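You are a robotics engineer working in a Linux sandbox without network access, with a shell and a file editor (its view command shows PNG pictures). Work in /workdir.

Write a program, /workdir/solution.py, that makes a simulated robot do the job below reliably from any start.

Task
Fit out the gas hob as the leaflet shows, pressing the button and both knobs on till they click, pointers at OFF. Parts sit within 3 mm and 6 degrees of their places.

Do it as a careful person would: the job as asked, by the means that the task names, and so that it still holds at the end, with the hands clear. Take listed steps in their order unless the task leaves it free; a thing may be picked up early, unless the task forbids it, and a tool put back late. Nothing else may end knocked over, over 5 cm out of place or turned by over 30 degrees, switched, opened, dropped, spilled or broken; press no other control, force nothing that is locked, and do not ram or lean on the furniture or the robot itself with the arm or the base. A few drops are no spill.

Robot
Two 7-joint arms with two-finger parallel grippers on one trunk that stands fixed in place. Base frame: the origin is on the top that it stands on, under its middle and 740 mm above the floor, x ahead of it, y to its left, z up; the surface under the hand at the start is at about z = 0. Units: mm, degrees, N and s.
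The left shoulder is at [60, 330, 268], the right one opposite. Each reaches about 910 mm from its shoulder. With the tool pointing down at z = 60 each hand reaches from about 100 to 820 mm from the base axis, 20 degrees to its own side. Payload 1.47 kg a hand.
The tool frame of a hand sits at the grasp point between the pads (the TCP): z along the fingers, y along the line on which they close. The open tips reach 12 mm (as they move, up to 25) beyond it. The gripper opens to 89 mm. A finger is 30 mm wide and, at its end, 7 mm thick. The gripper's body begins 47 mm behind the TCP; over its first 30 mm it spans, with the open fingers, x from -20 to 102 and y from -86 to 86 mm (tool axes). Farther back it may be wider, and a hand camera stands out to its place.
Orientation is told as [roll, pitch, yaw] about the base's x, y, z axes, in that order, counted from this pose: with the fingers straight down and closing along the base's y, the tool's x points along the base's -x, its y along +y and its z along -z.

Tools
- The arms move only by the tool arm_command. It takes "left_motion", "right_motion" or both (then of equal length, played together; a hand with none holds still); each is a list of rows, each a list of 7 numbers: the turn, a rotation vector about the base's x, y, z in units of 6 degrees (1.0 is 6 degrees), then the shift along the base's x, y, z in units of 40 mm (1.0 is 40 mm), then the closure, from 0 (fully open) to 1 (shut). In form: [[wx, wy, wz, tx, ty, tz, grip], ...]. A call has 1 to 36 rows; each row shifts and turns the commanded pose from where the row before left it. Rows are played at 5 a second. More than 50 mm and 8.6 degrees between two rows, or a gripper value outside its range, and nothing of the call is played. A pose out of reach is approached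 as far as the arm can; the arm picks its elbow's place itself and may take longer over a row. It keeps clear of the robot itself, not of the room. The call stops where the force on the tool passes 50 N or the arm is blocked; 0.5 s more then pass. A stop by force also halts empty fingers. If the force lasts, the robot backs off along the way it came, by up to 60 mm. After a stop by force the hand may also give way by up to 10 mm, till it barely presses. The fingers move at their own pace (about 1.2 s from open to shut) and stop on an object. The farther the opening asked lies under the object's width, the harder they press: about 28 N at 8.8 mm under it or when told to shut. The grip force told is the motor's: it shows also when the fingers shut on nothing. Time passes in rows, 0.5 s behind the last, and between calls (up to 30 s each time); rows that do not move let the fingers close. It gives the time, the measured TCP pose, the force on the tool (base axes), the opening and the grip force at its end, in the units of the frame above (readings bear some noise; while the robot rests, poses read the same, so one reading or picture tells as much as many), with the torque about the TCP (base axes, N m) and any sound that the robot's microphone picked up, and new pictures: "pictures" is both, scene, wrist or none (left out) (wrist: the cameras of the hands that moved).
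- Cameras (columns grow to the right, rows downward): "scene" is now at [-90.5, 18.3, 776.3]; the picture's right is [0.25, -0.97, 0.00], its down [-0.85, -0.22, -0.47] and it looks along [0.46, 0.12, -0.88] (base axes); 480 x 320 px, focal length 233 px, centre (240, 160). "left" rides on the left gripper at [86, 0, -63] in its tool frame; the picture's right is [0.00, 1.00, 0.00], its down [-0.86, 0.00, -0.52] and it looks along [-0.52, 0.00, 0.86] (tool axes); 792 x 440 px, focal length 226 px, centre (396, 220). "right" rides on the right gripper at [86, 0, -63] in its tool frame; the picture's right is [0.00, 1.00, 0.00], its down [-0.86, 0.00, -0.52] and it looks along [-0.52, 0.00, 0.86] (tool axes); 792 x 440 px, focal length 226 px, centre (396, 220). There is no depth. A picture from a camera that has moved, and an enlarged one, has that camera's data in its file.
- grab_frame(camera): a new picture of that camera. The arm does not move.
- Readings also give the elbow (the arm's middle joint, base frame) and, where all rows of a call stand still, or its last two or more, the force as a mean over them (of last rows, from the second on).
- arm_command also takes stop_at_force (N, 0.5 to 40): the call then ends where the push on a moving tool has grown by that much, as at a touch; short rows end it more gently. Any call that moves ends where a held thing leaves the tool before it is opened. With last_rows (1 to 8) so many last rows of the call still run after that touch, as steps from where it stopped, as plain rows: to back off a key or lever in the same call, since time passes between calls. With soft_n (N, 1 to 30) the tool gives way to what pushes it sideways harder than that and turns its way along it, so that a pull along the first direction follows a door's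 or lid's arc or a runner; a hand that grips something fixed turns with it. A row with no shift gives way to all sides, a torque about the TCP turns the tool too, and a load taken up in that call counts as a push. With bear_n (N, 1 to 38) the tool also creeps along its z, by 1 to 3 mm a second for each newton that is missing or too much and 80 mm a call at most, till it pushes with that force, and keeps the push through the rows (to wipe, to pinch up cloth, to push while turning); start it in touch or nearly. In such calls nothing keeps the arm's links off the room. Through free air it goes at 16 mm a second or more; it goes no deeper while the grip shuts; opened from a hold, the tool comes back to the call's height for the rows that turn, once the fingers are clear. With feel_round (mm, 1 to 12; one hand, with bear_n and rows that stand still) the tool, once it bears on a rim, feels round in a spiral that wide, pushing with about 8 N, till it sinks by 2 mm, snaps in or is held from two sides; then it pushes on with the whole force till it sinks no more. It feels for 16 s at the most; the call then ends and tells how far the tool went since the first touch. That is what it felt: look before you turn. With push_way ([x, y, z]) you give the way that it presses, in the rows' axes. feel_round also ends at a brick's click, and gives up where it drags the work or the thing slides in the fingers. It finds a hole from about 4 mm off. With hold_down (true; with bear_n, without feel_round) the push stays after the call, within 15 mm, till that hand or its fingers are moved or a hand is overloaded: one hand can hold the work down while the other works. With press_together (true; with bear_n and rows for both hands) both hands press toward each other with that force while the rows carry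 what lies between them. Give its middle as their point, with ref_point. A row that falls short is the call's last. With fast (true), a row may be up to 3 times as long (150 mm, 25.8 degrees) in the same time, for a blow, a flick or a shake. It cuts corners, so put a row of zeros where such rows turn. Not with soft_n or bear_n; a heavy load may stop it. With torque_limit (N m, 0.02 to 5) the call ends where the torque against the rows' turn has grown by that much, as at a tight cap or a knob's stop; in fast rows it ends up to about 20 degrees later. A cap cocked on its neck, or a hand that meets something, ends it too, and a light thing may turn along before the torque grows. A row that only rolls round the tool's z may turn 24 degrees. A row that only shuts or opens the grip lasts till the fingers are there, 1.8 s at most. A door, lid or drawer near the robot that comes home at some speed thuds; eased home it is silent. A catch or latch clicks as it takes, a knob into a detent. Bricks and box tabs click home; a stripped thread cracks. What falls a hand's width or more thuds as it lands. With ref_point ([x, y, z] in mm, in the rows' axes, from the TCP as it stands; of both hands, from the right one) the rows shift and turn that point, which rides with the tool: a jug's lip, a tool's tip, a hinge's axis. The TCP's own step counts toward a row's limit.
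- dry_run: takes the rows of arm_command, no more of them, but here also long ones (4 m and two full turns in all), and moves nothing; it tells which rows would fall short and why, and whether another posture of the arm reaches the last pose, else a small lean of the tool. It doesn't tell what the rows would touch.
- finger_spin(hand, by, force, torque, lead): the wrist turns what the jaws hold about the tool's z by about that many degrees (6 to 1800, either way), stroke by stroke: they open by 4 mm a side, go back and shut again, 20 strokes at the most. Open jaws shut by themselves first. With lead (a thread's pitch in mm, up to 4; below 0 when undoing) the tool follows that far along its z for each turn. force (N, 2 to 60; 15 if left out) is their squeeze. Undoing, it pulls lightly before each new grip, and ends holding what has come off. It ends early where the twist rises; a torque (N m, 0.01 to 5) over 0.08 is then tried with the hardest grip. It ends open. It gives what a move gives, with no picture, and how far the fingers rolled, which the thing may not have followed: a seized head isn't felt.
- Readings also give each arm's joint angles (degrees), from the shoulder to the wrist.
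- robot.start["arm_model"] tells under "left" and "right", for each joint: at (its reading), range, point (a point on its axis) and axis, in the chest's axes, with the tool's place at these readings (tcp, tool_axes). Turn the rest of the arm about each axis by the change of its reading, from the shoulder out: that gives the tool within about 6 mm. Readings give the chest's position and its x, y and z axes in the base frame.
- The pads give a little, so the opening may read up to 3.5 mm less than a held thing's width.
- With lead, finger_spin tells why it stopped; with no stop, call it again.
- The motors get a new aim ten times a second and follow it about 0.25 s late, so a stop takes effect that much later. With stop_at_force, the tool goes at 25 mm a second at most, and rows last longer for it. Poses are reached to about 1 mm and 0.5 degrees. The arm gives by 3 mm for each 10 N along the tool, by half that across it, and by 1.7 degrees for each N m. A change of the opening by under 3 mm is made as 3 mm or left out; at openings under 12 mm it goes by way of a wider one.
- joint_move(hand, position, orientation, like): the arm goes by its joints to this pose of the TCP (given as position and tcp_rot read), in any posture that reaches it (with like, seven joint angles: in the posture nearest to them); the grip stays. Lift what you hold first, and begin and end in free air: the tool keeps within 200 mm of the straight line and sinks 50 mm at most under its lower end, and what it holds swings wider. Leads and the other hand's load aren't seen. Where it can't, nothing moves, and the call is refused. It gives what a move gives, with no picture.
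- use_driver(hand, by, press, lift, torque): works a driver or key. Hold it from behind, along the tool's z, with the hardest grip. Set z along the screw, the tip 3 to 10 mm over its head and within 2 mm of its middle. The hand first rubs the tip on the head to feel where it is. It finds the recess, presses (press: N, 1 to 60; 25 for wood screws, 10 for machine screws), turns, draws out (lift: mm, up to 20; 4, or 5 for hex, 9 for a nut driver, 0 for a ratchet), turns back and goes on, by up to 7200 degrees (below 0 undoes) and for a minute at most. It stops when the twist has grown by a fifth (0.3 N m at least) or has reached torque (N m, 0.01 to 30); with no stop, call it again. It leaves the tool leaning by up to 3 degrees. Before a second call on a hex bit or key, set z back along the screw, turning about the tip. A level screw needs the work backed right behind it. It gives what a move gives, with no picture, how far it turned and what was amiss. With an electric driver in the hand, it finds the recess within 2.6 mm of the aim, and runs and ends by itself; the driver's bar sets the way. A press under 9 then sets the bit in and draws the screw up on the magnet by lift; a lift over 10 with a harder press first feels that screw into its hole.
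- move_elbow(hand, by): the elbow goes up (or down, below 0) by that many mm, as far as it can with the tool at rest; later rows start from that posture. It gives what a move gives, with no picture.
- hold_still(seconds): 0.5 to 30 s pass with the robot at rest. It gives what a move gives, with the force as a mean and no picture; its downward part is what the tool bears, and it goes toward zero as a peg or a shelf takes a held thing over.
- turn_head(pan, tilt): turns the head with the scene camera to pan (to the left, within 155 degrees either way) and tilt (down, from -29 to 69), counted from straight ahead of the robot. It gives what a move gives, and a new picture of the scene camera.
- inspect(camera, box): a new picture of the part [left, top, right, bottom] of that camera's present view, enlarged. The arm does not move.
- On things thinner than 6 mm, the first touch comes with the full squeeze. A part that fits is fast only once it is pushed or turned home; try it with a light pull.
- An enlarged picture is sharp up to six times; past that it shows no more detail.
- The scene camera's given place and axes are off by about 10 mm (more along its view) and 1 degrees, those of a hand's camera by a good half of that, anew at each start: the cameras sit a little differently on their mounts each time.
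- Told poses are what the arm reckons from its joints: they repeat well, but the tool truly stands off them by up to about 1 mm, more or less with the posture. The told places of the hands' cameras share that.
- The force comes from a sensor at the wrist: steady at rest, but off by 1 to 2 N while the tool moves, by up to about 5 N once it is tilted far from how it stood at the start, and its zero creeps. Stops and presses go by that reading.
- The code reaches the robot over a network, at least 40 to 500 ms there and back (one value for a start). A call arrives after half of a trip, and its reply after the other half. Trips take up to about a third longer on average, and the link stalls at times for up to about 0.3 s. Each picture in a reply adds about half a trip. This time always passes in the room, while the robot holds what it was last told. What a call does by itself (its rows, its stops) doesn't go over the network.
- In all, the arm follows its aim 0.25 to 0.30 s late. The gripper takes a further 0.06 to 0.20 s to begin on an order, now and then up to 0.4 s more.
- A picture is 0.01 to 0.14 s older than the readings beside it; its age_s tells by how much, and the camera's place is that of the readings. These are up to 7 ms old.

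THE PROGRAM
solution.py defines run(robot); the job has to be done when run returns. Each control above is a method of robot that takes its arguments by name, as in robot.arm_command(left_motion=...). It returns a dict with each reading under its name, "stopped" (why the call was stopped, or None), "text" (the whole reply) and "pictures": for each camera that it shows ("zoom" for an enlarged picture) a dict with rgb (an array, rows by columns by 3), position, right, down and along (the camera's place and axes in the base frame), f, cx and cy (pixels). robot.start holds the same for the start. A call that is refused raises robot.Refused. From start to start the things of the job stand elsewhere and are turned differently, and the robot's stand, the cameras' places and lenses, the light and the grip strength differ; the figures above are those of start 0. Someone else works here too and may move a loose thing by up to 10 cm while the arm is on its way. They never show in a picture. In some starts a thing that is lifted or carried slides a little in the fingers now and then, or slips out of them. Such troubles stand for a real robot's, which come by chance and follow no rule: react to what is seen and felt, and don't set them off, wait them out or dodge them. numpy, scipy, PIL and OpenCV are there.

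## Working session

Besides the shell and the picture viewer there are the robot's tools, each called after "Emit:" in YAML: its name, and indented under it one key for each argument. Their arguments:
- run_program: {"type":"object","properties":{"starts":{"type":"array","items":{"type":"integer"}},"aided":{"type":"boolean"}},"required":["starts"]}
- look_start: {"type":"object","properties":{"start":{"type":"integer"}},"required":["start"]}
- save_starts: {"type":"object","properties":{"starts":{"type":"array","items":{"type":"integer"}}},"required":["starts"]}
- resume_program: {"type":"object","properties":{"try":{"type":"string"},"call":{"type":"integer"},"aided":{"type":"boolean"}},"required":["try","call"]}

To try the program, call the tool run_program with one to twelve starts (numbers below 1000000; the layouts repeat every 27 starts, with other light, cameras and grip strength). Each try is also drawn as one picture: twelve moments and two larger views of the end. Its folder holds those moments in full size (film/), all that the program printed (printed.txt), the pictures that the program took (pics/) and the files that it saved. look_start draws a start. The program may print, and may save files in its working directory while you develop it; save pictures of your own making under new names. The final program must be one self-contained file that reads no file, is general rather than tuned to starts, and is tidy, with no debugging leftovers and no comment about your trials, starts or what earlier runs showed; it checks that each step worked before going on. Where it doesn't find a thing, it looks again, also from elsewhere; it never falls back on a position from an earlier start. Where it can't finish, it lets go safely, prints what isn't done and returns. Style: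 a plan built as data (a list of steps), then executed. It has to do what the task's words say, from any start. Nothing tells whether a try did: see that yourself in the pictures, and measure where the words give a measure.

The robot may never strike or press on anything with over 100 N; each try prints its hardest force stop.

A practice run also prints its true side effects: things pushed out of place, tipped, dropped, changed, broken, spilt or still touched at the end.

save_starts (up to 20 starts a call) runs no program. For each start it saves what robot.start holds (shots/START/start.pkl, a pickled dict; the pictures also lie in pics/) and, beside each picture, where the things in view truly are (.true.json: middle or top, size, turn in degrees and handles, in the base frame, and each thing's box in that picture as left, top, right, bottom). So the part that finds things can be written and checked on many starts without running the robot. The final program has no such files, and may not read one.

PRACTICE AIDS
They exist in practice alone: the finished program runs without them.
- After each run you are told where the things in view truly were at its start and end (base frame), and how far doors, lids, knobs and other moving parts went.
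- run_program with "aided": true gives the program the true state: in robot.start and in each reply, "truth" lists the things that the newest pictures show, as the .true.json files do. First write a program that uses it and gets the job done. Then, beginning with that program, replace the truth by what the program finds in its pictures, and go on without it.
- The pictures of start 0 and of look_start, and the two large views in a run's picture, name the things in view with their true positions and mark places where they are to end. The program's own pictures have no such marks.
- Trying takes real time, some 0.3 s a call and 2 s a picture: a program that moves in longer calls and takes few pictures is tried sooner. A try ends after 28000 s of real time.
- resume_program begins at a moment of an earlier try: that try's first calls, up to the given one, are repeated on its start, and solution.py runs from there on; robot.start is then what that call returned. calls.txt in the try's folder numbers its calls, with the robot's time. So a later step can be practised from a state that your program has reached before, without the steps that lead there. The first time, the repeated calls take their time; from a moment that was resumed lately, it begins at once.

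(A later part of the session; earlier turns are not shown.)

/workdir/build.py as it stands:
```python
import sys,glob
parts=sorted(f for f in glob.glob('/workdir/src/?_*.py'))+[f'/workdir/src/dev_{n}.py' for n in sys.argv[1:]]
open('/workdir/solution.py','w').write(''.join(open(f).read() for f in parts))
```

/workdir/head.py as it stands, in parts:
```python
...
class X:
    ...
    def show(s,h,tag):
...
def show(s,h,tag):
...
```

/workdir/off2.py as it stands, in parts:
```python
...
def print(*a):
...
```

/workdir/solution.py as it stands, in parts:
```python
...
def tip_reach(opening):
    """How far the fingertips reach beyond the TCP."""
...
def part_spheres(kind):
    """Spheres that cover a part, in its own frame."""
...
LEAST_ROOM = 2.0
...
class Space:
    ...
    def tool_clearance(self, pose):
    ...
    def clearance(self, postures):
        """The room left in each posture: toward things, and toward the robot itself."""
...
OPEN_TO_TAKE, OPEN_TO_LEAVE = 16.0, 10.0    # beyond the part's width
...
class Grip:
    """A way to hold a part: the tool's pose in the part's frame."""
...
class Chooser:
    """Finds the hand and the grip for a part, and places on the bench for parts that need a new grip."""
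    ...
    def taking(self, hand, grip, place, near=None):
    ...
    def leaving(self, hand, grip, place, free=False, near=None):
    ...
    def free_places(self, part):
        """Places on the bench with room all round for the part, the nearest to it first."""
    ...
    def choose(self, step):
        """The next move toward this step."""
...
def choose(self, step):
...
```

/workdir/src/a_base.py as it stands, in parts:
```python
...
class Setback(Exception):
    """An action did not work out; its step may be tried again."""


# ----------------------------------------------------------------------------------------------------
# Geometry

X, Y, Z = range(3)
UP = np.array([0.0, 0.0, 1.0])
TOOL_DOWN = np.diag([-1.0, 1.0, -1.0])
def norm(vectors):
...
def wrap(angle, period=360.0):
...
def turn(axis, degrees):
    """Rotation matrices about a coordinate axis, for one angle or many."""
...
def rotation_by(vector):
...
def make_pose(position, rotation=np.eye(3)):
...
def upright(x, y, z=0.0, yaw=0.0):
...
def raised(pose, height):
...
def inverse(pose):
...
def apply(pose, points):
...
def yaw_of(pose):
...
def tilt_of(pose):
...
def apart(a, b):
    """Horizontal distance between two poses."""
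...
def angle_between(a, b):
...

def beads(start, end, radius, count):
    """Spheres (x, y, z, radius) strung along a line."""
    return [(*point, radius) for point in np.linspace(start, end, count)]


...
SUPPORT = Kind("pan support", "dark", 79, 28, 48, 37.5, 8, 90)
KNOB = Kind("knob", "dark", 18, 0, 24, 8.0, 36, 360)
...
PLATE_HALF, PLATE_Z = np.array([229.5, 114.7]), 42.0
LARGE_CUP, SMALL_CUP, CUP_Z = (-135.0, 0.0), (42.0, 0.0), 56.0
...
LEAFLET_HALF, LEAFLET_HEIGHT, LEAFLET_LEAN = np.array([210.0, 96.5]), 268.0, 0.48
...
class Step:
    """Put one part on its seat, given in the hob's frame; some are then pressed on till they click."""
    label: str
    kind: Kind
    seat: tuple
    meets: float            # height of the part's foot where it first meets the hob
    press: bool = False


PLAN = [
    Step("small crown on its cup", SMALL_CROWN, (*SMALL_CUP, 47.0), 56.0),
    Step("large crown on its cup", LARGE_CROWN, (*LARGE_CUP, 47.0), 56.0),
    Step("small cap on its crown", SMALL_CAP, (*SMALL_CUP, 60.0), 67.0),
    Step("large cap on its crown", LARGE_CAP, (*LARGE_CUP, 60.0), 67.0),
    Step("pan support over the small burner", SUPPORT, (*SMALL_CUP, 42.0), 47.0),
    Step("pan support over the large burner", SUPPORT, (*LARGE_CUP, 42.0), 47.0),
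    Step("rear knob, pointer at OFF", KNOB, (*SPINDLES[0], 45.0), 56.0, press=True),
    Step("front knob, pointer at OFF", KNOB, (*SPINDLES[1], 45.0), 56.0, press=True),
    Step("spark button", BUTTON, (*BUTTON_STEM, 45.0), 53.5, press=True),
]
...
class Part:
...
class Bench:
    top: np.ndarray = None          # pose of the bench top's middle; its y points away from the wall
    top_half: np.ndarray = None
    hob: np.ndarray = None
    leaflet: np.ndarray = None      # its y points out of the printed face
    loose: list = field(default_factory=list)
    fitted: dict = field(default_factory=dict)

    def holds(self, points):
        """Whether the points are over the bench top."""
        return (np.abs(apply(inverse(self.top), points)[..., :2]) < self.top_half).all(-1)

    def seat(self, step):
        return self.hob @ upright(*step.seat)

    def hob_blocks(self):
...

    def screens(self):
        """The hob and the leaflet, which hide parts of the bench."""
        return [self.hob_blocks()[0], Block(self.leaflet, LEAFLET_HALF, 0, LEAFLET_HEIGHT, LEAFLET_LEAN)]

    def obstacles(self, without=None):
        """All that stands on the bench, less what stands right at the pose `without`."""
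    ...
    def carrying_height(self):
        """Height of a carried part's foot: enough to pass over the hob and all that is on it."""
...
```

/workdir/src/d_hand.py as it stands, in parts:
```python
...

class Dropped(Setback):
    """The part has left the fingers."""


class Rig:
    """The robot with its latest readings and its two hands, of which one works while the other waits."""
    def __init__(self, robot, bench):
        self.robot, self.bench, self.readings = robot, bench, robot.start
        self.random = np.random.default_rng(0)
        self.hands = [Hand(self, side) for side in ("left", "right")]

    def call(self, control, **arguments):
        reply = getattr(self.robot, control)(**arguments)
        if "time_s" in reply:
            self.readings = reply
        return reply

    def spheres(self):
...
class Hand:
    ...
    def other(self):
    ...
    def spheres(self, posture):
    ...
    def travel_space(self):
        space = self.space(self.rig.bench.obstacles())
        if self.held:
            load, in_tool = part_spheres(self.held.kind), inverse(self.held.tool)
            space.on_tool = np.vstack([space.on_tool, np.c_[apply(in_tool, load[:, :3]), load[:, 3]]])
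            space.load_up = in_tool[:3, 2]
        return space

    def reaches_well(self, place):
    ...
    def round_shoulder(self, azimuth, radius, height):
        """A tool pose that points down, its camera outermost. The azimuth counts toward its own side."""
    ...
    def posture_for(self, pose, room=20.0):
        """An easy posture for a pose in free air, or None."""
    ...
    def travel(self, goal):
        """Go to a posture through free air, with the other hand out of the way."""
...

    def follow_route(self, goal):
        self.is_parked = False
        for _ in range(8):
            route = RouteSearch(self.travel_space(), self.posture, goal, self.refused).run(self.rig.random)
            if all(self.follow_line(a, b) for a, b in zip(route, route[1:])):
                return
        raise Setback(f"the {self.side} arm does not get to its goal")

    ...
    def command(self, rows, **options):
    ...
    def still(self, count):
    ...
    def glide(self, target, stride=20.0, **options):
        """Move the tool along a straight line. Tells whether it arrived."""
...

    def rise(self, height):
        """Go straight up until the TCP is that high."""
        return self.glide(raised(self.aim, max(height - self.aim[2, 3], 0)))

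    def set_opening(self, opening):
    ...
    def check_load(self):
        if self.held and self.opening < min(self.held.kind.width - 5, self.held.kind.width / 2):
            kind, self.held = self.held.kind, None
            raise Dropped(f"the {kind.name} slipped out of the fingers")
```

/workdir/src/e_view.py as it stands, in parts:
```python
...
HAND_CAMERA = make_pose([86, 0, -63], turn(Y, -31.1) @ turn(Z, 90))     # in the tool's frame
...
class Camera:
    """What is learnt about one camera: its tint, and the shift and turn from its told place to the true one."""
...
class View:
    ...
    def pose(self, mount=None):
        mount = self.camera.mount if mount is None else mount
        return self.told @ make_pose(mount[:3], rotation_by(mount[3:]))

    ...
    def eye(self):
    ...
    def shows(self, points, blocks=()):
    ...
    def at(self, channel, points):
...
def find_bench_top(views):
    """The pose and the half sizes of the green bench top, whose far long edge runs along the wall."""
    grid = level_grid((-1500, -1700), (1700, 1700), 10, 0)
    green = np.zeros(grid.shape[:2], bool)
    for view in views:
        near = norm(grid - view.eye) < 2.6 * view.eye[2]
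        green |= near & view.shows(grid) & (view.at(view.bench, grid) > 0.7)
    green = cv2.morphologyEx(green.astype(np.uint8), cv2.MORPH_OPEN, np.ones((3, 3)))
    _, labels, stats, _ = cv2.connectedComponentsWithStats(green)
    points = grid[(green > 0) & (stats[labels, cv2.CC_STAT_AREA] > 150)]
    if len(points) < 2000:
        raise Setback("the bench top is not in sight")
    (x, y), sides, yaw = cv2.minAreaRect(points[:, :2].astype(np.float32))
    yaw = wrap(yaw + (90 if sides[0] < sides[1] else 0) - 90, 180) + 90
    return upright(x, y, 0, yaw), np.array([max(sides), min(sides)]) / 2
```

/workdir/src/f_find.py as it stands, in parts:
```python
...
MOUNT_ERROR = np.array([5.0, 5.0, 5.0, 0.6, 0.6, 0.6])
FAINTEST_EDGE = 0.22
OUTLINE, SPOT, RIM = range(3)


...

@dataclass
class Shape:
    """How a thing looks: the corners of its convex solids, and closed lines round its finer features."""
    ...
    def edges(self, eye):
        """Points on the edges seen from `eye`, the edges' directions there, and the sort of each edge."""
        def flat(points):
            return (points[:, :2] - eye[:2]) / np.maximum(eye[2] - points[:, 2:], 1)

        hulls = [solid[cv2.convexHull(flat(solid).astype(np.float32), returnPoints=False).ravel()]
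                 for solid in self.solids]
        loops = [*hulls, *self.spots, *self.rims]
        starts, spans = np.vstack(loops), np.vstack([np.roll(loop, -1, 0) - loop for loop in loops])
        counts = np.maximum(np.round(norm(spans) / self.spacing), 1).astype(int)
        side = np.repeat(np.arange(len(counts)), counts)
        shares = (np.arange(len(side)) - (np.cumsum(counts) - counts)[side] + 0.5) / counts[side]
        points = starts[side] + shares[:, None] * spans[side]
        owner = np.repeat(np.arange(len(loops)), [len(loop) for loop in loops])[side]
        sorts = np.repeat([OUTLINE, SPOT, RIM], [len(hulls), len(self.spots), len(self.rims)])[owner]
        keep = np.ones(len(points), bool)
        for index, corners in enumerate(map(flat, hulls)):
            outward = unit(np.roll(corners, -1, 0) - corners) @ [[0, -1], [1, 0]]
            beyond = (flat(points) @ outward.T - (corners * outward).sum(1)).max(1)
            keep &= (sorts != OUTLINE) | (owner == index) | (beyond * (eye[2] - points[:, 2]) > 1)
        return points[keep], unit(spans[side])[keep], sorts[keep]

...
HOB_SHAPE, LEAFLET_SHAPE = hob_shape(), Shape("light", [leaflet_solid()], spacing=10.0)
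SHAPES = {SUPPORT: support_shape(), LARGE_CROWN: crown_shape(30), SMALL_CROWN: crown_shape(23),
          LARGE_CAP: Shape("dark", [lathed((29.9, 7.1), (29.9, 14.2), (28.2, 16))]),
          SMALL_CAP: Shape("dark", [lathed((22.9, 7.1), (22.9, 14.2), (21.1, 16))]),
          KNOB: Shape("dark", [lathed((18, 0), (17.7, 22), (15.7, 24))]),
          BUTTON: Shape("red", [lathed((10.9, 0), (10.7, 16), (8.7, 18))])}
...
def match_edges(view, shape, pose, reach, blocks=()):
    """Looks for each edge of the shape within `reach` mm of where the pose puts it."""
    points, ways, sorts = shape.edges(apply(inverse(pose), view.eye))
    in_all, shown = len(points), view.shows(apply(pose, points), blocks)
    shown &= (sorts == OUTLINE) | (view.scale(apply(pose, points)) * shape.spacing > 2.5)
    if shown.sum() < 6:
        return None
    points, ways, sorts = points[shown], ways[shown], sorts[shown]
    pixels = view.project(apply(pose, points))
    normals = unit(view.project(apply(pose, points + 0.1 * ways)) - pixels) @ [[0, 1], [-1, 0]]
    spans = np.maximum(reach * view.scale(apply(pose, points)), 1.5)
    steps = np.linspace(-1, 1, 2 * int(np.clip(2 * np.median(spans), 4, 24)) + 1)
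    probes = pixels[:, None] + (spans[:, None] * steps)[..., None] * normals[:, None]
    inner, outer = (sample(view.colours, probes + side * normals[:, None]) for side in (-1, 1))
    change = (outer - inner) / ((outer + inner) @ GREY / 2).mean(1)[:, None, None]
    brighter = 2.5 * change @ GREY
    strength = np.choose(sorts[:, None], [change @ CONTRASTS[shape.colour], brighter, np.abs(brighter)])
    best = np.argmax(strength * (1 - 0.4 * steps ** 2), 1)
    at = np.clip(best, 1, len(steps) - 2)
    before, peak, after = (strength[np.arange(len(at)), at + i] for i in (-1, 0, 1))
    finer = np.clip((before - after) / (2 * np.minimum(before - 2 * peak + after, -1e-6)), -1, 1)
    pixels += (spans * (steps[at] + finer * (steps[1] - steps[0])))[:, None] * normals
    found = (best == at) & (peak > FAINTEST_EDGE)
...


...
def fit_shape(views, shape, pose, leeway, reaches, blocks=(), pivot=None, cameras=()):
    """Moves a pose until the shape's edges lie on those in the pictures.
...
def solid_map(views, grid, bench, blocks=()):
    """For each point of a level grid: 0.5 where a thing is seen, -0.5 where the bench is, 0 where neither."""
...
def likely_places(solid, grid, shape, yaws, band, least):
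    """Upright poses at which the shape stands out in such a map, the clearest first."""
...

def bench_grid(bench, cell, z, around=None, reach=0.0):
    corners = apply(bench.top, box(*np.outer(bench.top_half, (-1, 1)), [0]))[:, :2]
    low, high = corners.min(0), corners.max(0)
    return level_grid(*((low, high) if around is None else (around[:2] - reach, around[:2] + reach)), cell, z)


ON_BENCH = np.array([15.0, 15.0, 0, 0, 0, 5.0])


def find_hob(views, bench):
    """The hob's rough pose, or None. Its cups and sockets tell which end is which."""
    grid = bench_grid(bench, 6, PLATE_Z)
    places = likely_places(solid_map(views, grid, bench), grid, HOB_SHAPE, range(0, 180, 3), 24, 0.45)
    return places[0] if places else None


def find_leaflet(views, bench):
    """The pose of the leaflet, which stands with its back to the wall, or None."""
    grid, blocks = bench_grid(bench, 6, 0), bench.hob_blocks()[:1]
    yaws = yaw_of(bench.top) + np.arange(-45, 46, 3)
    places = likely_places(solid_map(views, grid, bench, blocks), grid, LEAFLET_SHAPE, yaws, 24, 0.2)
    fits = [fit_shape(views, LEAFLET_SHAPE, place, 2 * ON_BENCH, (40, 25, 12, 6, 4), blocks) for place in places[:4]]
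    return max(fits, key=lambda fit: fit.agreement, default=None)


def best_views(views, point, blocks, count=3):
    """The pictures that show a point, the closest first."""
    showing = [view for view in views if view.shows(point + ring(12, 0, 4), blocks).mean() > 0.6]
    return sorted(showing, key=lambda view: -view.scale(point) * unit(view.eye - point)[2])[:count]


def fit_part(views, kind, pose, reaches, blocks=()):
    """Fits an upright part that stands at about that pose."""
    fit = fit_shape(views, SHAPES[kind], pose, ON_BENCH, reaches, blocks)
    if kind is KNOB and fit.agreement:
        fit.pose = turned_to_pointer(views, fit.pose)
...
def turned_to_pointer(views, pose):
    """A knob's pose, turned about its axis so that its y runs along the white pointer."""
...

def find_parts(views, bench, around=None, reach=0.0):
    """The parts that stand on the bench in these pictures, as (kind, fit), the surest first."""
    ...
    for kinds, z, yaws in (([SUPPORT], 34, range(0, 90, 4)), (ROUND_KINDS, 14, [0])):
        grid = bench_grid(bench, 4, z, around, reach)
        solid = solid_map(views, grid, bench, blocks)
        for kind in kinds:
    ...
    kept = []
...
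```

```bash
cd /workdir && python3 - <<'EOF'
s=open('/workdir/src/f_find.py').read()
a=s.index("ON_BENCH = ");b=s.index("def best_views")
s=s[:a]+'''def find_hob(views, bench):
    """The rough pose of the hob's plate, either way round, or None."""
    grid = bench_grid(bench, 6, PLATE_Z)
    places = likely_places(solid_map(views, grid, bench), grid, HOB_SHAPE, range(0, 180, 3), 24, 0.5)
    return places[0] if places else None


def calibrate_on_hob(views, rough, cameras):
    """Fits the hob and the cameras' mounts together. The cups and sockets tell which end is which."""
    fit = fit_shape(views, HOB_SHAPE, rough, LEVEL_LEEWAY, (16, 10, 6, 4), cameras=cameras)
    fit = max((fit_shape(views, HOB_SHAPE, fit.pose @ upright(0, 0, 0, yaw), LEVEL_LEEWAY, (2,)) for yaw in (0, 180)),
              key=lambda fit: fit.agreement)
    return fit_shape(views, HOB_SHAPE, fit.pose, LEVEL_LEEWAY, (2.5, 1.5, 1.5), cameras=cameras)


def find_leaflet(views, bench):
    """The pose of the leaflet, which stands with its back to the wall, or None."""
    views = [view for view in views if view.eye[2] > LEAFLET_HEIGHT + 50]
    grid, blocks = bench_grid(bench, 6, 0), bench.hob_blocks()[:1]
    yaws = yaw_of(bench.top) + np.arange(-45, 46, 3)
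    places = likely_places(solid_map(views, grid, bench, blocks), grid, LEAFLET_SHAPE, yaws, 24, 0.2)
    fits = [fit_shape(views, LEAFLET_SHAPE, place, LEVEL_LEEWAY, (40, 25, 12, 6, 4), blocks) for place in places[:4]]
    return max(fits, key=lambda fit: fit.agreement).pose if fits else None


'''+s[b:]
s=s.replace("ON_BENCH","LEVEL_LEEWAY")
s=s.replace("FAINTEST_EDGE = 0.22\n","LEVEL_LEEWAY = np.array([15.0, 15.0, 0, 0, 0, 8.0])     # of a thing that stands on something level\nFAINTEST_EDGE = 0.22\n")
s=s.replace('''def find_parts(''','''def fit_held(view, grip, tool, tolerance):
    """Fits a part in the fingers. Unless it looks to be where it was, it may have slid or swung."""
    kind, expected = grip.kind, tool @ inverse(grip.tool)
    fit = fit_shape([view], SHAPES[kind], expected, LEVEL_LEEWAY, (4, 3, 2, 1.5))
    if not fit.is_sure or apart(fit.pose, expected) > tolerance:
        pads = tool @ upright(0, 0, tip_reach(kind.width) - 4)
        swings = (0, 10, -10, 20, -20, 32, -32) if kind is SUPPORT else (0,)
        guesses = [raised(pads @ make_pose(np.zeros(3), turn(Y, swing)) @ inverse(pads) @ expected, height)
                   for swing in swings for height in (0, -5, 5)]
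        fits = [fit_shape([view], SHAPES[kind], guess, np.array([4, 2, 4, 1, 6, 8.0]), (8, 5, 3, 2, 1.5), pivot=pads)
                for guess in guesses]
        fit = max(fits, key=lambda fit: fit.sureness)
    if kind is KNOB:
        fit.pose = turned_to_pointer([view], fit.pose)
    return fit


def looks_gone(views, part, blocks):
    """Whether a picture shows the bare bench where the part was."""
    points = apply(part.pose, part_spheres(part.kind)[:, :3])
    return any(view.shows(points, blocks).mean() > 0.7 and np.median(view.at(view.bench, points)) > 0.7
               for view in views)


def find_parts(''')
s=s.replace("def find_parts(views, bench, around=None, reach=0.0):","def find_parts(views, bench, around=None):").replace("bench_grid(bench, 4, z, around, reach)","bench_grid(bench, 4, z, around)")
s=s.replace("def bench_grid(bench, cell, z, around=None, reach=0.0):\n",'def bench_grid(bench, cell, z, around=None):\n    """A level grid over the whole bench, or else close round a point."""\n').replace("(around[:2] - reach, around[:2] + reach)","(around[:2] - CLOSE_BY, around[:2] + CLOSE_BY)")
s=s.replace("FAINTEST_EDGE = 0.22\n","FAINTEST_EDGE = 0.22\nCLOSE_BY = 260.0\n")
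open('/workdir/src/f_find.py','w').write(s)

s=open('/workdir/src/a_base.py').read()
s=s.replace('''@dataclass
class Block:''','''def placed_spheres(spheres, pose):
    return np.c_[apply(pose, spheres[:, :3]), spheres[:, 3]]


@dataclass
class Block:''').replace("    fitted: dict = field(default_factory=dict)\n","    fitted: list = field(default_factory=list)      # the steps whose parts are on their seats\n")
s=s.replace('''def placed_spheres(spheres, pose):
    return np.c_[apply(pose, spheres[:, :3]), spheres[:, 3]]


''','')
s=s.replace('''def beads(''','''def placed(spheres, pose):
    return np.c_[apply(pose, spheres[:, :3]), spheres[:, 3]]


def beads(''')
s=s.replace('''    def screens(self):''','''    def still_loose(self, kind):
        """How many parts of a kind have yet to be fitted."""
        return sum(step.kind is kind and step not in self.fitted for step in PLAN)

    def screens(self):''')
open('/workdir/src/a_base.py','w').write(s)

s=open('/workdir/src/d_hand.py').read()
s=s.replace('''        space = self.space(self.rig.bench.obstacles())
        if self.held:
            load, in_tool = part_spheres(self.held.kind), inverse(self.held.tool)
            space.on_tool = np.vstack([space.on_tool, np.c_[apply(in_tool, load[:, :3]), load[:, 3]]])
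''','''        """On its way the hand keeps above all loose parts, wherever they may be."""
        bench = self.rig.bench
        space = self.space(bench.obstacles() + [Block(bench.top, (4000, 4000), 0, SUPPORT.height)])
        if self.held:
            in_tool = inverse(self.held.tool)
            space.on_tool = np.vstack([space.on_tool, placed(part_spheres(self.held.kind), in_tool)])
''')
s=s.replace('''        self.random = np''','''        self.clicks = 0
        self.random = np''')
s=s.replace('''            self.readings = reply
''','''            self.readings = reply
        self.clicks += any(sound in str(reply.get("heard")) for sound in ("snap", "click"))
''')
s=s.replace('''    def rise(self''','''    def settle(self, target):
        """Glide to a pose, then take out the error that the arm's readings show. Tells whether it arrived."""
        if not self.glide(target, 5, stop_at_force=10):
            return False
        self.glide(target @ inverse(self.pose) @ target)
        return True

    def rise(self''')
s=s.replace('''        return self.glide(raised(self.aim, max(height - self.aim[2, 3], 0)))''','''        if height > self.aim[2, 3] + 1:
            self.glide(raised(self.aim, height - self.aim[2, 3]))''')
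s=s.replace('''            kind, self.held = self.held.kind, None
''','''            kind, self.held = self.held.kind, None
            self.rig.bench.last_seen[kind] = self.pose
''')
s=s.replace('''class Dropped(Setback):
    """The part has left the fingers."""


''','').replace("raise Dropped(","raise Setback(")
open('/workdir/src/d_hand.py','w').write(s)
s=open('/workdir/src/a_base.py').read()
s=s.replace("are on their seats\n","are on their seats\n    last_seen: dict = field(default_factory=dict)   # for a kind, where such a part went missing\n")
open('/workdir/src/a_base.py','w').write(s)
EOF
cat > src/g_eyes.py <<'EOF'
# ----------------------------------------------------------------------------------------------------
# Looking

SEAT_TOLERANCE, POINTER_TOLERANCE = 2.7, 4.5


class Eyes:
    """Takes the pictures and keeps the bench's record up to date from them."""

    def __init__(self, rig):
        self.rig, self.bench = rig, rig.bench
        self.cameras = {name: Camera(picture) for name, picture in rig.robot.start["pictures"].items()}

    def view(self, camera, picture, covers=()):
        return View(picture, self.cameras[camera], np.vstack([self.rig.spheres(), *covers]))

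    def wide(self, hand, covers=()):
        return self.view(hand.side, self.rig.call("grab_frame", camera=hand.side)["pictures"][hand.side], covers)

    def zoomed(self, hand, kind, pose):
        """An enlarged picture of a part."""
        told = self.rig.robot.start["pictures"][hand.side]
        size, focal = np.array(np.shape(told["rgb"])[1::-1]), told["f"]
        camera = hand.pose @ HAND_CAMERA @ self.cameras[hand.side].correction()
        local = apply(inverse(camera), apply(pose, [0, 0, 0.7 * kind.height]))
        reach = size * np.clip((1.3 * kind.radius + 14) * focal / local[2] / size[1], 1 / 12, 1 / 2)
        middle = np.clip(size / 2 + focal * local[:2] / local[2], reach, size - reach)
        box = [round(edge) for edge in (*(middle - reach), *(middle + reach))]
        return self.view(hand.side, self.rig.call("inspect", camera=hand.side, box=box)["pictures"]["zoom"])

    def head_sweep(self, pans, tilt):
        return [self.view("scene", self.rig.call("turn_head", pan=pan, tilt=tilt)["pictures"]["scene"])
                for pan in pans]

    def spin(self, hand, posture):
        """Pictures from one posture with the hand rolled to three angles."""
        views = []
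        space = hand.space(self.bench.obstacles(), parked=True)
        for roll in (-120, 0, 120) if hand.posture[6] < 0 else (120, 0, -120):
            goal = np.r_[posture[:6], roll]
            if np.min(space.clearance(goal)) > 15 and hand.try_travel(goal):
                views.append(self.wide(hand))
        return views

    def lookouts(self, hand, near):
        """Postures high over the bench with their distances from a pose, the nearest first."""
        poses = [hand.round_shoulder(azimuth, radius, 400)
                 for azimuth in range(-90, 91, 45) for radius in (300, 540)]
        found = [(apart(pose, near), hand, hand.posture_for(pose)) for pose in poses if self.bench.holds(pose[:3, 3])]
        return sorted((lookout for lookout in found if lookout[2] is not None), key=lambda lookout: lookout[0])

    def hob_views(self, hand):
        """Pictures of the hob from close above, looking four ways."""
        spots = [self.bench.hob @ upright(x, y, 215) for x in range(-160, 161, 40) for y in (-50, 0, 50)]
        spots.sort(key=lambda spot: apart(spot, self.bench.hob) / 3 + abs(
            norm(spot[:2, 3] - hand.arm.shoulder[:2]) - 420))
        views = []
        for roll in (-135, -45, 45, 135) if hand.posture[6] < 0 else (135, 45, -45, -135):
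            for spot in spots:
                x, y = spot[:2, 3] - hand.arm.shoulder[:2]
                tool = turn(Z, math.degrees(math.atan2(y, x)) + 180 + roll) @ TOOL_DOWN
                posture = hand.posture_for(make_pose(spot[:3, 3] - tool @ [70, 0, 0], tool))
                if posture is not None:
                    views += [self.wide(hand)] if hand.try_travel(posture) else []
                    break
        return views

    def find_bench(self):
        views = []
        for pans, tilt in (((-85, 85, 15), 52), ((50, -50, -130, 130, 0), 65)):
            views += self.head_sweep(pans, tilt)
            found = find_bench_top(views)
            if found:
                self.bench.top, self.bench.top_half = found
                return
        raise Setback("the bench top is not in sight")

    def survey(self):
        """Find the hob, the leaflet and the parts, and calibrate the hands' cameras on the hob."""
        bench, hands, views = self.bench, self.rig.hands, []
        bench.hob = bench.leaflet = None
        for lookouts in itertools.zip_longest(*(self.lookouts(hand, bench.top) for hand in hands)):
            for _, hand, posture in filter(None, lookouts):
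                views += self.spin(hand, posture)
            bench.hob = find_hob(views, bench)
            bench.leaflet = None if bench.hob is None else find_leaflet(views, bench)
            if bench.leaflet is None:
                continue
            for hand in sorted(hands, key=lambda hand: hand.is_parked):
                views += self.hob_views(hand)
            fit = calibrate_on_hob(views, bench.hob, [self.cameras[hand.side] for hand in hands])
            bench.hob, bench.leaflet = fit.pose, find_leaflet(views, bench)
            if fit.agreement > 0.55 and bench.leaflet is not None:
                self.note_parts(views)
                return
            bench.hob = bench.leaflet = None
        raise Setback("the hob and its leaflet are not in sight")

    def note_parts(self, views, around=None):
        """Bring the list of loose parts up to date, the latest seen last. Gives those that were seen."""
        bench, blocks, seen = self.bench, self.bench.screens(), []
        for part in list(bench.loose):
            middle = apply(part.pose, [0, 0, part.kind.height / 2])
            if around is None or norm((middle - around)[:2]) < CLOSE_BY:
                closest = views if part.kind is SUPPORT and around is not None else best_views(views, middle, blocks)
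                fit = fit_part(closest, part.kind, part.pose, (7, 4, 2), blocks)
                if fit.is_sure:
                    part.pose = fit.pose
                    seen.append(part)
                elif looks_gone(closest, part, blocks):
                    bench.forget(part)
        for kind, fit in find_parts(views, bench, around):
            rivals = [part for part in bench.loose if apart(part.pose, fit.pose) < 25]
            if not any(part in seen or fit.in_sight < 0.85 for part in rivals):
                seen.append(Part(kind, fit.pose))
                bench.loose = [part for part in bench.loose if part not in rivals]
        ranked = seen + [part for part in reversed(bench.loose) if part not in seen]
        bench.loose = [part for index, part in enumerate(ranked)
                       if sum(other.kind is part.kind for other in ranked[:index]) < bench.still_loose(part.kind)][::-1]
        return [part for part in seen if part in bench.loose]

    def make_sure_of(self, kind):
        """If no loose part of this kind is known, look for one from place after place."""
        def known():
            return any(part.kind is kind for part in self.bench.loose)

        if known():
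            return
        near = self.bench.last_seen.get(kind, self.bench.top)
        lookouts = [lookout for hand in self.rig.hands for lookout in self.lookouts(hand, near)]
        for _, hand, posture in sorted(lookouts, key=lambda lookout: lookout[0] + 150 * lookout[1].is_parked):
            self.note_parts(self.spin(hand, posture))
            if known():
                return
        raise Setback(f"no {kind.name} is in sight")

    def measure_loose(self, hand, part):
        """Measure the part under the hand, and those round it."""
        if part not in self.note_parts([self.wide(hand)], hand.pose[:3, 3]):
            self.bench.forget(part)
            raise Setback(f"the {part.kind.name} is no longer where it was")

    def measure_held(self, hand, tolerance=0.7):
        """Measure how the part sits in the fingers."""
        grip = hand.held
        fit = fit_held(self.zoomed(hand, grip.kind, hand.pose @ inverse(grip.tool)), grip, hand.pose, tolerance)
        if fit.sureness < 0.5:
            raise Setback(f"the {grip.kind.name} does not sit well in the fingers")
        hand.held = Grip(grip.kind, inverse(fit.pose) @ hand.pose, grip.pitch)

    def measure_hob(self, hand):
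        """Measure the hob from the posture in which the hand is to work on it."""
        covers = [placed(part_spheres(step.kind), self.bench.seat(step)) for step in self.bench.fitted]
        covers.append(placed(part_spheres(hand.held.kind), hand.pose @ inverse(hand.held.tool)))
        fit = fit_shape([self.wide(hand, covers)], HOB_SHAPE, self.bench.hob, np.array([3, 3, 1, 0.2, 0.2, 1]),
                        (6, 3, 2, 1.5))
        if fit.agreement < 0.35:
            raise HobMoved("the hob is no longer where it was")
        here = apply(inverse(self.bench.hob), hand.pose[:3, 3] * [1, 1, 0] + CUP_Z * UP)
        self.bench.hob = upright(*apply(fit.pose, here)[:2], 0, yaw_of(fit.pose)) @ upright(*-here[:2])

    def on_seat(self, views, step):
        """Fits the step's part at its seat; gives the fit and whether the part sits as it should."""
        seat = self.bench.seat(step)
        fit = fit_part(views, step.kind, seat, (8, 5, 3, 1.5))
        turned = abs(wrap(yaw_of(fit.pose) - yaw_of(seat), step.kind.period)) if step.kind.period else 0
        return fit, fit.is_sure and apart(fit.pose, seat) < SEAT_TOLERANCE and turned < POINTER_TOLERANCE

    def check_seated(self, hand, step):
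        """Look at a part that was let go. One that is not on its seat counts as loose again."""
        fit, seated = self.on_seat([self.zoomed(hand, step.kind, self.bench.seat(step))], step)
        if not seated:
            self.bench.fitted.remove(step)
            self.bench.last_seen[step.kind] = fit.pose
            if fit.agreement > 0.3:
                self.bench.loose.append(Part(step.kind, raised(fit.pose, 2)))
            raise Setback(f"the {step.kind.name} is not on its seat")

    def out_of_place(self, hand):
        """The steps whose parts are not seen on their seats. A crown is hidden, but carries its cap."""
        views = self.hob_views(hand)
        return [step for step in self.bench.fitted if step.kind.colour != "light" and not self.on_seat(
            best_views(views, raised(self.bench.seat(step), step.kind.height)[:3, 3], ()), step)[1]]


EOF
cat > src/h_work.py <<'EOF'
# ----------------------------------------------------------------------------------------------------
# Doing the steps

TRIES_PER_STEP = 12
LOW_HOVER = 30.0
SEATED_WITHIN = 1.8
PRESS_FORCES = (20, 40, 40)


class Fitter:
    def __init__(self, robot):
        self.bench = Bench()
        self.rig = Rig(robot, self.bench)
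        self.eyes = Eyes(self.rig)
        self.chooser = Chooser(self.bench, self.rig.hands)

    def approach(self, move):
        """Come down over the part in two stages, looking at it each time. Gives the way down to the grip."""
        hand, part = move.hand, move.part
        hand.set_opening(part.kind.width + OPEN_TO_TAKE)
        for _ in range(4):
            descent = self.chooser.taking(hand, move.grip, part.pose, None if hand.is_parked else hand.posture)
            if descent is None:
                raise Setback(f"the {part.kind.name} needs another grip")
            hand.travel(descent.hover)
            for height in (LOW_HOVER, 0):
                before = part.pose
                self.eyes.measure_loose(hand, part)
                pose = followed(descent.pose, before, part)
                room = hand.space(self.bench.obstacles(without=part.pose)).tool_clearance(pose)
                if apart(pose, descent.pose) > 12 or angle_between(pose, descent.pose) > 10 or room < LEAST_ROOM:
                    break
                descent.pose = pose
                if not height:
                    return descent
                if not hand.glide(raised(pose, descent.height)) or not hand.glide(raised(pose, height)):
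                    hand.failed.append(descent.hover)
                    break
            hand.rise(descent.pose[2, 3] + descent.height)
        raise Setback(f"the hand does not get down to the {part.kind.name}")

    def grasp(self, move):
        hand, kind = move.hand, move.part.kind
        descent = self.approach(move)
        there = hand.glide(raised(descent.pose, LOW_HOVER)) and hand.glide(descent.pose, 5, stop_at_force=6)
        if there:
            hand.set_opening(0)
        else:
            hand.failed.append(descent.hover)
        if not there or abs(hand.opening - kind.width) > 4.5:
            hand.set_opening(kind.width + OPEN_TO_TAKE)
            raise Setback(f"the fingers did not get hold of the {kind.name}")
        return descent

    def take(self, move):
        hand, part = move.hand, move.part
        descent = self.grasp(move)
        self.bench.forget(part)
        hand.held = Grip(part.kind, inverse(part.pose) @ hand.pose, move.grip.pitch)
        self.eyes.measure_held(hand, tolerance=3)
        hand.glide(raised(descent.pose, descent.height), 12)
        self.eyes.measure_held(hand)

    def let_go(self, hand, width, height):
        hand.held = None
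        hand.set_opening(width + OPEN_TO_LEAVE)
        hand.rise(height)

    def slide(self, move):
        hand, part = move.hand, move.part
        descent = self.grasp(move)
        start = hand.pose
        hand.glide(make_pose(move.slide + 2 * UP) @ hand.aim, 5, stop_at_force=12)
        part.pose = make_pose((hand.pose[:3, 3] - start[:3, 3]) * [1, 1, 0]) @ part.pose
        self.let_go(hand, part.kind.width + 6, descent.pose[2, 3] + descent.height)

    def bring_over(self, hand, place, free):
        """Carry the held part over a place; gives the way down and the pose that the part is to have."""
        descent = self.chooser.leaving(hand, hand.held, place, free, hand.posture)
        if descent is None:
            raise Setback(f"the {hand.held.kind.name} cannot be put there with this grip")
        hand.travel(descent.hover)
        return descent, descent.pose @ inverse(hand.held.tool)

    def put_down(self, hand, place):
        kind = hand.held.kind
        descent, place = self.bring_over(hand, place, free=True)
        hand.glide(raised(descent.pose, -4), 4, stop_at_force=3)
        self.bench.loose.append(Part(kind, place))
        self.let_go(hand, kind.width, descent.pose[2, 3] + descent.height)

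    def put_away(self, hand):
        """Set the held part down on the nearest free place, or else on what is under it."""
        part = Part(hand.held.kind, hand.pose @ inverse(hand.held.tool))
        hand.rise(hand.aim[2, 3] + self.bench.carrying_height() - part.pose[2, 3])
        places = [place for place in self.chooser.free_places(part) if hand.reaches_well(place)]
        for place in places[:20]:
            if self.chooser.leaving(hand, hand.held, place, free=True):
                return self.put_down(hand, place)
        return self.lower_and_let_go(hand)

    def lower_and_let_go(self, hand):
        kind, height = hand.held.kind, hand.aim[2, 3]
        self.bench.last_seen[kind] = hand.pose
        hand.glide(raised(hand.aim, -height), 5, stop_at_force=3)
        self.let_go(hand, kind.width, height)

    def lower_onto_seat(self, hand, step, target):
        """Lower the part until it bears, feeling for the seat if it catches. Tells whether it sank home."""
        def is_home():
            return hand.pose[2, 3] - target[2, 3] < SEATED_WITHIN

        heavy = step.kind is SUPPORT
        if not hand.settle(raised(target, step.lead + 3)):
            return False
        hand.glide(raised(hand.aim, -step.lead - 9), 2, stop_at_force=10 if heavy else 5)
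        if not is_home():
            hand.command(hand.still(2), bear_n=12 if heavy else 8, feel_round=4)
            hand.aim = hand.pose
            hand.check_load()
        return is_home()

    def fit(self, hand, step):
        """Put the held part on its seat and let go."""
        descent, place = self.bring_over(hand, self.bench.seat(step), free=False)
        on_hob = inverse(self.bench.hob) @ place
        self.eyes.measure_held(hand)
        for _ in range(3):
            if not hand.glide(raised(self.bench.hob @ on_hob @ hand.held.tool, step.lead + 14), 12):
                hand.failed.append(descent.hover)
                break
            self.eyes.measure_hob(hand)
            self.eyes.measure_held(hand)
            target = self.bench.hob @ on_hob @ hand.held.tool
            if self.lower_onto_seat(hand, step, target):
                self.bench.fitted.append(step)
                self.let_go(hand, step.kind.width, descent.pose[2, 3] + descent.height)
                return self.eyes.check_seated(hand, step)
            hand.rise(target[2, 3] + step.lead + 14)
        raise Setback(f"the {step.kind.name} does not go onto its seat")

    def press(self, hand, step, clicks_before):
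        """Press a seated part with the shut fingertips until it has clicked."""
        top = step.seat[2] + step.kind.height + tip_reach(0)
        over, height = make_pose([*self.bench.seat(step)[:2, 3], top], hand.aim[:3, :3]), hand.aim[2, 3]
        hand.set_opening(0)
        for force in PRESS_FORCES:
            if self.rig.clicks > clicks_before:
                break
            hand.glide(raised(over, 6))
            hand.glide(raised(over, -20), 1, stop_at_force=force)
        hand.rise(height)
        self.eyes.check_seated(hand, step)
        return self.rig.clicks > clicks_before

    def advance(self, step):
        """Make the next move toward a step. Tells whether the step is done."""
        self.eyes.make_sure_of(step.kind)
        move = self.chooser.choose(step)
        if move.slide is not None:
            self.slide(move)
            return False
        self.take(move)
        if move.onward is not None:
            self.put_down(move.hand, move.onward)
            return False
        clicks = self.rig.clicks
        self.fit(move.hand, step)
        if step.press and not self.press(move.hand, step, clicks):
            print(f"Not done: {step.label}; it is on its seat, but no click was heard.")
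        return True

    def clear_hands(self):
        """Put down what is held and lift the hands clear of everything."""
        for hand in self.rig.hands:
            for release in (self.put_away, self.lower_and_let_go):
                try:
                    if hand.held:
                        release(hand)
                except Setback as setback:
                    print(setback)
            hand.rise(self.bench.carrying_height() + 40)

    def do(self, step):
        for _ in range(TRIES_PER_STEP):
            try:
                if self.advance(step):
                    return
            except Setback as setback:
                print(f"{step.label}: {setback}")
                self.clear_hands()
                if isinstance(setback, HobMoved):
                    self.eyes.survey()
        raise Setback(f"giving up on this step: {step.label}")

    def work_through(self, plan):
        """Carry out the plan and look it over. Gives the steps whose parts are out of place."""
        self.eyes.find_bench()
        self.eyes.survey()
        for step in plan:
            self.do(step)
        return self.eyes.out_of_place(next(hand for hand in self.rig.hands if not hand.is_parked))


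def followed(tool, before, part):
    """The tool's pose, moved along with a part that was thought to stand at `before`."""
    turned = wrap(yaw_of(part.pose) - yaw_of(before), part.kind.period) if part.kind.period else 0
    return upright(*part.pose[:3, 3], turned) @ upright(*-before[:3, 3]) @ tool


def run(robot):
    fitter, amiss = Fitter(robot), []
    try:
        amiss = fitter.work_through(PLAN)
    except (Setback, robot.Refused) as trouble:
        print(trouble)
    fitter.clear_hands()
    undone = [step.label for step in PLAN if step in amiss or step not in fitter.bench.fitted]
    print("Not done: " + "; ".join(undone) if undone else "The hob is fitted out.")
EOF
python3 - <<'EOF'
s=open('/workdir/src/a_base.py').read()
s=s.replace('''may be tried again."""
''','''may be tried again."""


class HobMoved(Setback):
    """The bench has to be surveyed anew."""
''',1)
s=s.replace('''    meets: float            # height of the part's foot where it first meets the hob
''','''    lead: float             # this far above its seat the part first meets the hob
''')
for a,b in (("47.0), 56.0","47.0), 9.0"),("60.0), 67.0","60.0), 7.0"),("42.0), 47.0","42.0), 5.0"),("45.0), 56.0","45.0), 11.0"),("45.0), 53.5","45.0), 8.5")):s=s.replace(a,b)
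s=s.replace('''    def still_loose(''','''    def forget(self, part):
        self.last_seen[part.kind] = part.pose
        self.loose = [other for other in self.loose if other is not part]

    def still_loose(''')
open('/workdir/src/a_base.py','w').write(s)
s=open('/workdir/src/e_view.py').read()
s=s.replace('''np.float32)


class View''','''np.float32)

    def correction(self, mount=None):
        mount = self.mount if mount is None else mount
        return make_pose(mount[:3], rotation_by(mount[3:]))


class View''')
s=s.replace('''        mount = self.camera.mount if mount is None else mount
        return self.told @ make_pose(mount[:3], rotation_by(mount[3:]))''','''        return self.told @ self.camera.correction(mount)''')
s=s.replace('''        raise Setback("the bench top is not in sight")''','        return None').replace('''whose far long edge runs along the wall."""''','''whose far long edge runs along the wall, or None."""''')
open('/workdir/src/e_view.py','w').write(s)
s=open('/workdir/src/d_hand.py').read()
s=s.replace('''    def follow_route(''','''    def try_travel(self, goal):
        try:
            self.travel(goal)
        except Setback:
            return False
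        return True

    def follow_route(''')
open('/workdir/src/d_hand.py','w').write(s)
EOF
cat > src/dev_log.py <<'EOF'


# ======== development logging
import sys, pickle, time, traceback, os
np.set_printoptions(precision=1, suppress=True, linewidth=200)
LOG = []; TAG = ['']
_call = Rig.call
def call(self, control, **a):
    self.n = getattr(self, 'n', 0) + 1
    try:
        r = _call(self, control, **a)
    except Exception as e:
        print('   REFUSED', self.n, control, {k: np.round(v, 0).tolist() if isinstance(v, list) else v for k, v in a.items() if 'motion' not in k}, str(e)[:160]); raise
    if r.get('pictures'): self.truth = r.get('truth')
    ex = [ln[:200] for ln in r['text'].split('\n') if not ln.startswith(('left_', 'right_', 'chest', 'head', 'time_s', 'truth')) and 'joints allow' not in ln] if 'time_s' in r and not r.get('pictures') else []
    ex = [e.replace("the commanded pose now lies on the row's line, as far along as the tool got", '').replace('the force on the tool changed by as much as was asked', 'touch') for e in ex]
    if ex and not (len(ex) == 1 and 'touch; ' in ex[0] and a.get('stop_at_force') in (3, 5, 10, 20)):
        h = a.get('hand') or ('left' if 'left_motion' in a else 'right')
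        print('  ', self.n, r['time_s'], control, h, r[h + '_position'], r[h + '_tcp_rot'], 'w', r[h + '_grip_width'], *ex)
    return r
Rig.call = call
_view = Eyes.view
def view(self, camera, picture, covers=()):
    v = _view(self, camera, picture, covers)
    hand = next((h for h in self.rig.hands if h.side == camera), None)
    f = sys._getframe(1); names = []
    while f is not None and len(names) < 5:
        names.append(f.f_code.co_name); f = f.f_back
    LOG.append(dict(n=getattr(self.rig, 'n', 0), camera=camera, by=names, step=TAG[0], picture={k: x for k, x in picture.items() if k != 'rgb'}, body=self.rig.spheres(), truth=getattr(self.rig, 'truth', None),
                    tool=hand and hand.pose, opening=hand and hand.opening, mount=self.cameras[camera].mount.copy(), held=hand and hand.held and (hand.held.kind.name, hand.held.tool),
                    hob=self.bench.hob, leaflet=self.bench.leaflet, top=(self.bench.top, self.bench.top_half), loose=[(p.kind.name, p.pose) for p in self.bench.loose], fitted=[PLAN.index(s) for s in self.bench.fitted]))
    return v
Eyes.view = view
def after(cls, name, fn):
    old = getattr(cls, name)
    def new(self, *a, **k):
        r = old(self, *a, **k); fn(self, r, *a); return r
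    setattr(cls, name, new)
_do = Fitter.do
def do(self, step, *a):
    TAG[0] = step.label; print('==', step.label, 'call', self.rig.n, 't', self.rig.readings['time_s'], 'pic', len(LOG))
    return _do(self, step, *a)
Fitter.do = do
after(Chooser, 'choose', lambda s, m, step: print('   move', m.hand.side, m.grip.pitch, m.part.pose[:3, 3].round(), '' if m.onward is None else m.onward[:2, 3].round(), '' if m.slide is None else m.slide.round()))
after(Eyes, 'survey', lambda s, r: print('hob', s.bench.hob[:2, 3], round(yaw_of(s.bench.hob), 1), 'leaflet', s.bench.leaflet[:2, 3], 'parts', len(s.bench.loose), s.cameras['left'].mount, s.cameras['right'].mount))
after(Fitter, 'lower_onto_seat', lambda s, r, hand, step, t: print('   home', r, (hand.pose - t)[:3, 3] @ t[:3, :3] * [1, 1, -1]))
after(Eyes, 'on_seat', lambda s, r, views, step: print('   on seat', r[1], (r[0].pose - s.bench.seat(step))[:2, 3], f'{wrap(yaw_of(r[0].pose) - yaw_of(s.bench.hob), step.kind.period or 1e-9):.1f} {r[0].agreement:.2f} {r[0].in_sight:.2f}'))
_held = fit_held
def fit_held(view, grip, tool, tolerance):
    f = _held(view, grip, tool, tolerance); p = tool @ inverse(grip.tool); d = (f.pose - p)[:3, 3] @ tool[:3, :3]
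    if np.abs(d).max() > (2.5 if tolerance > 1 else .7) or f.sureness < .62: print('   SLID pic', len(LOG) - 1, d, f'tilt {tilt_of(f.pose):.1f} {f.agreement:.2f} {f.in_sight:.2f}')
    return f
_run = run
def run(robot):
    real = sys.stdout; sys.stdout = open('out.txt', 'w', buffering=1); t0 = time.time()
    try:
        _run(robot)
    except Exception:
        print(traceback.format_exc())
    print('real s', round(time.time() - t0), 'cpu', round(time.process_time()))
    pickle.dump(LOG, open('log.pkl', 'wb')); sys.stdout = real
EOF
python3 build.py log && python3 -c "import solution" && python3 -m pyflakes solution.py 2>&1 | head
```

```text
python3.13: No module named pyflakes
```

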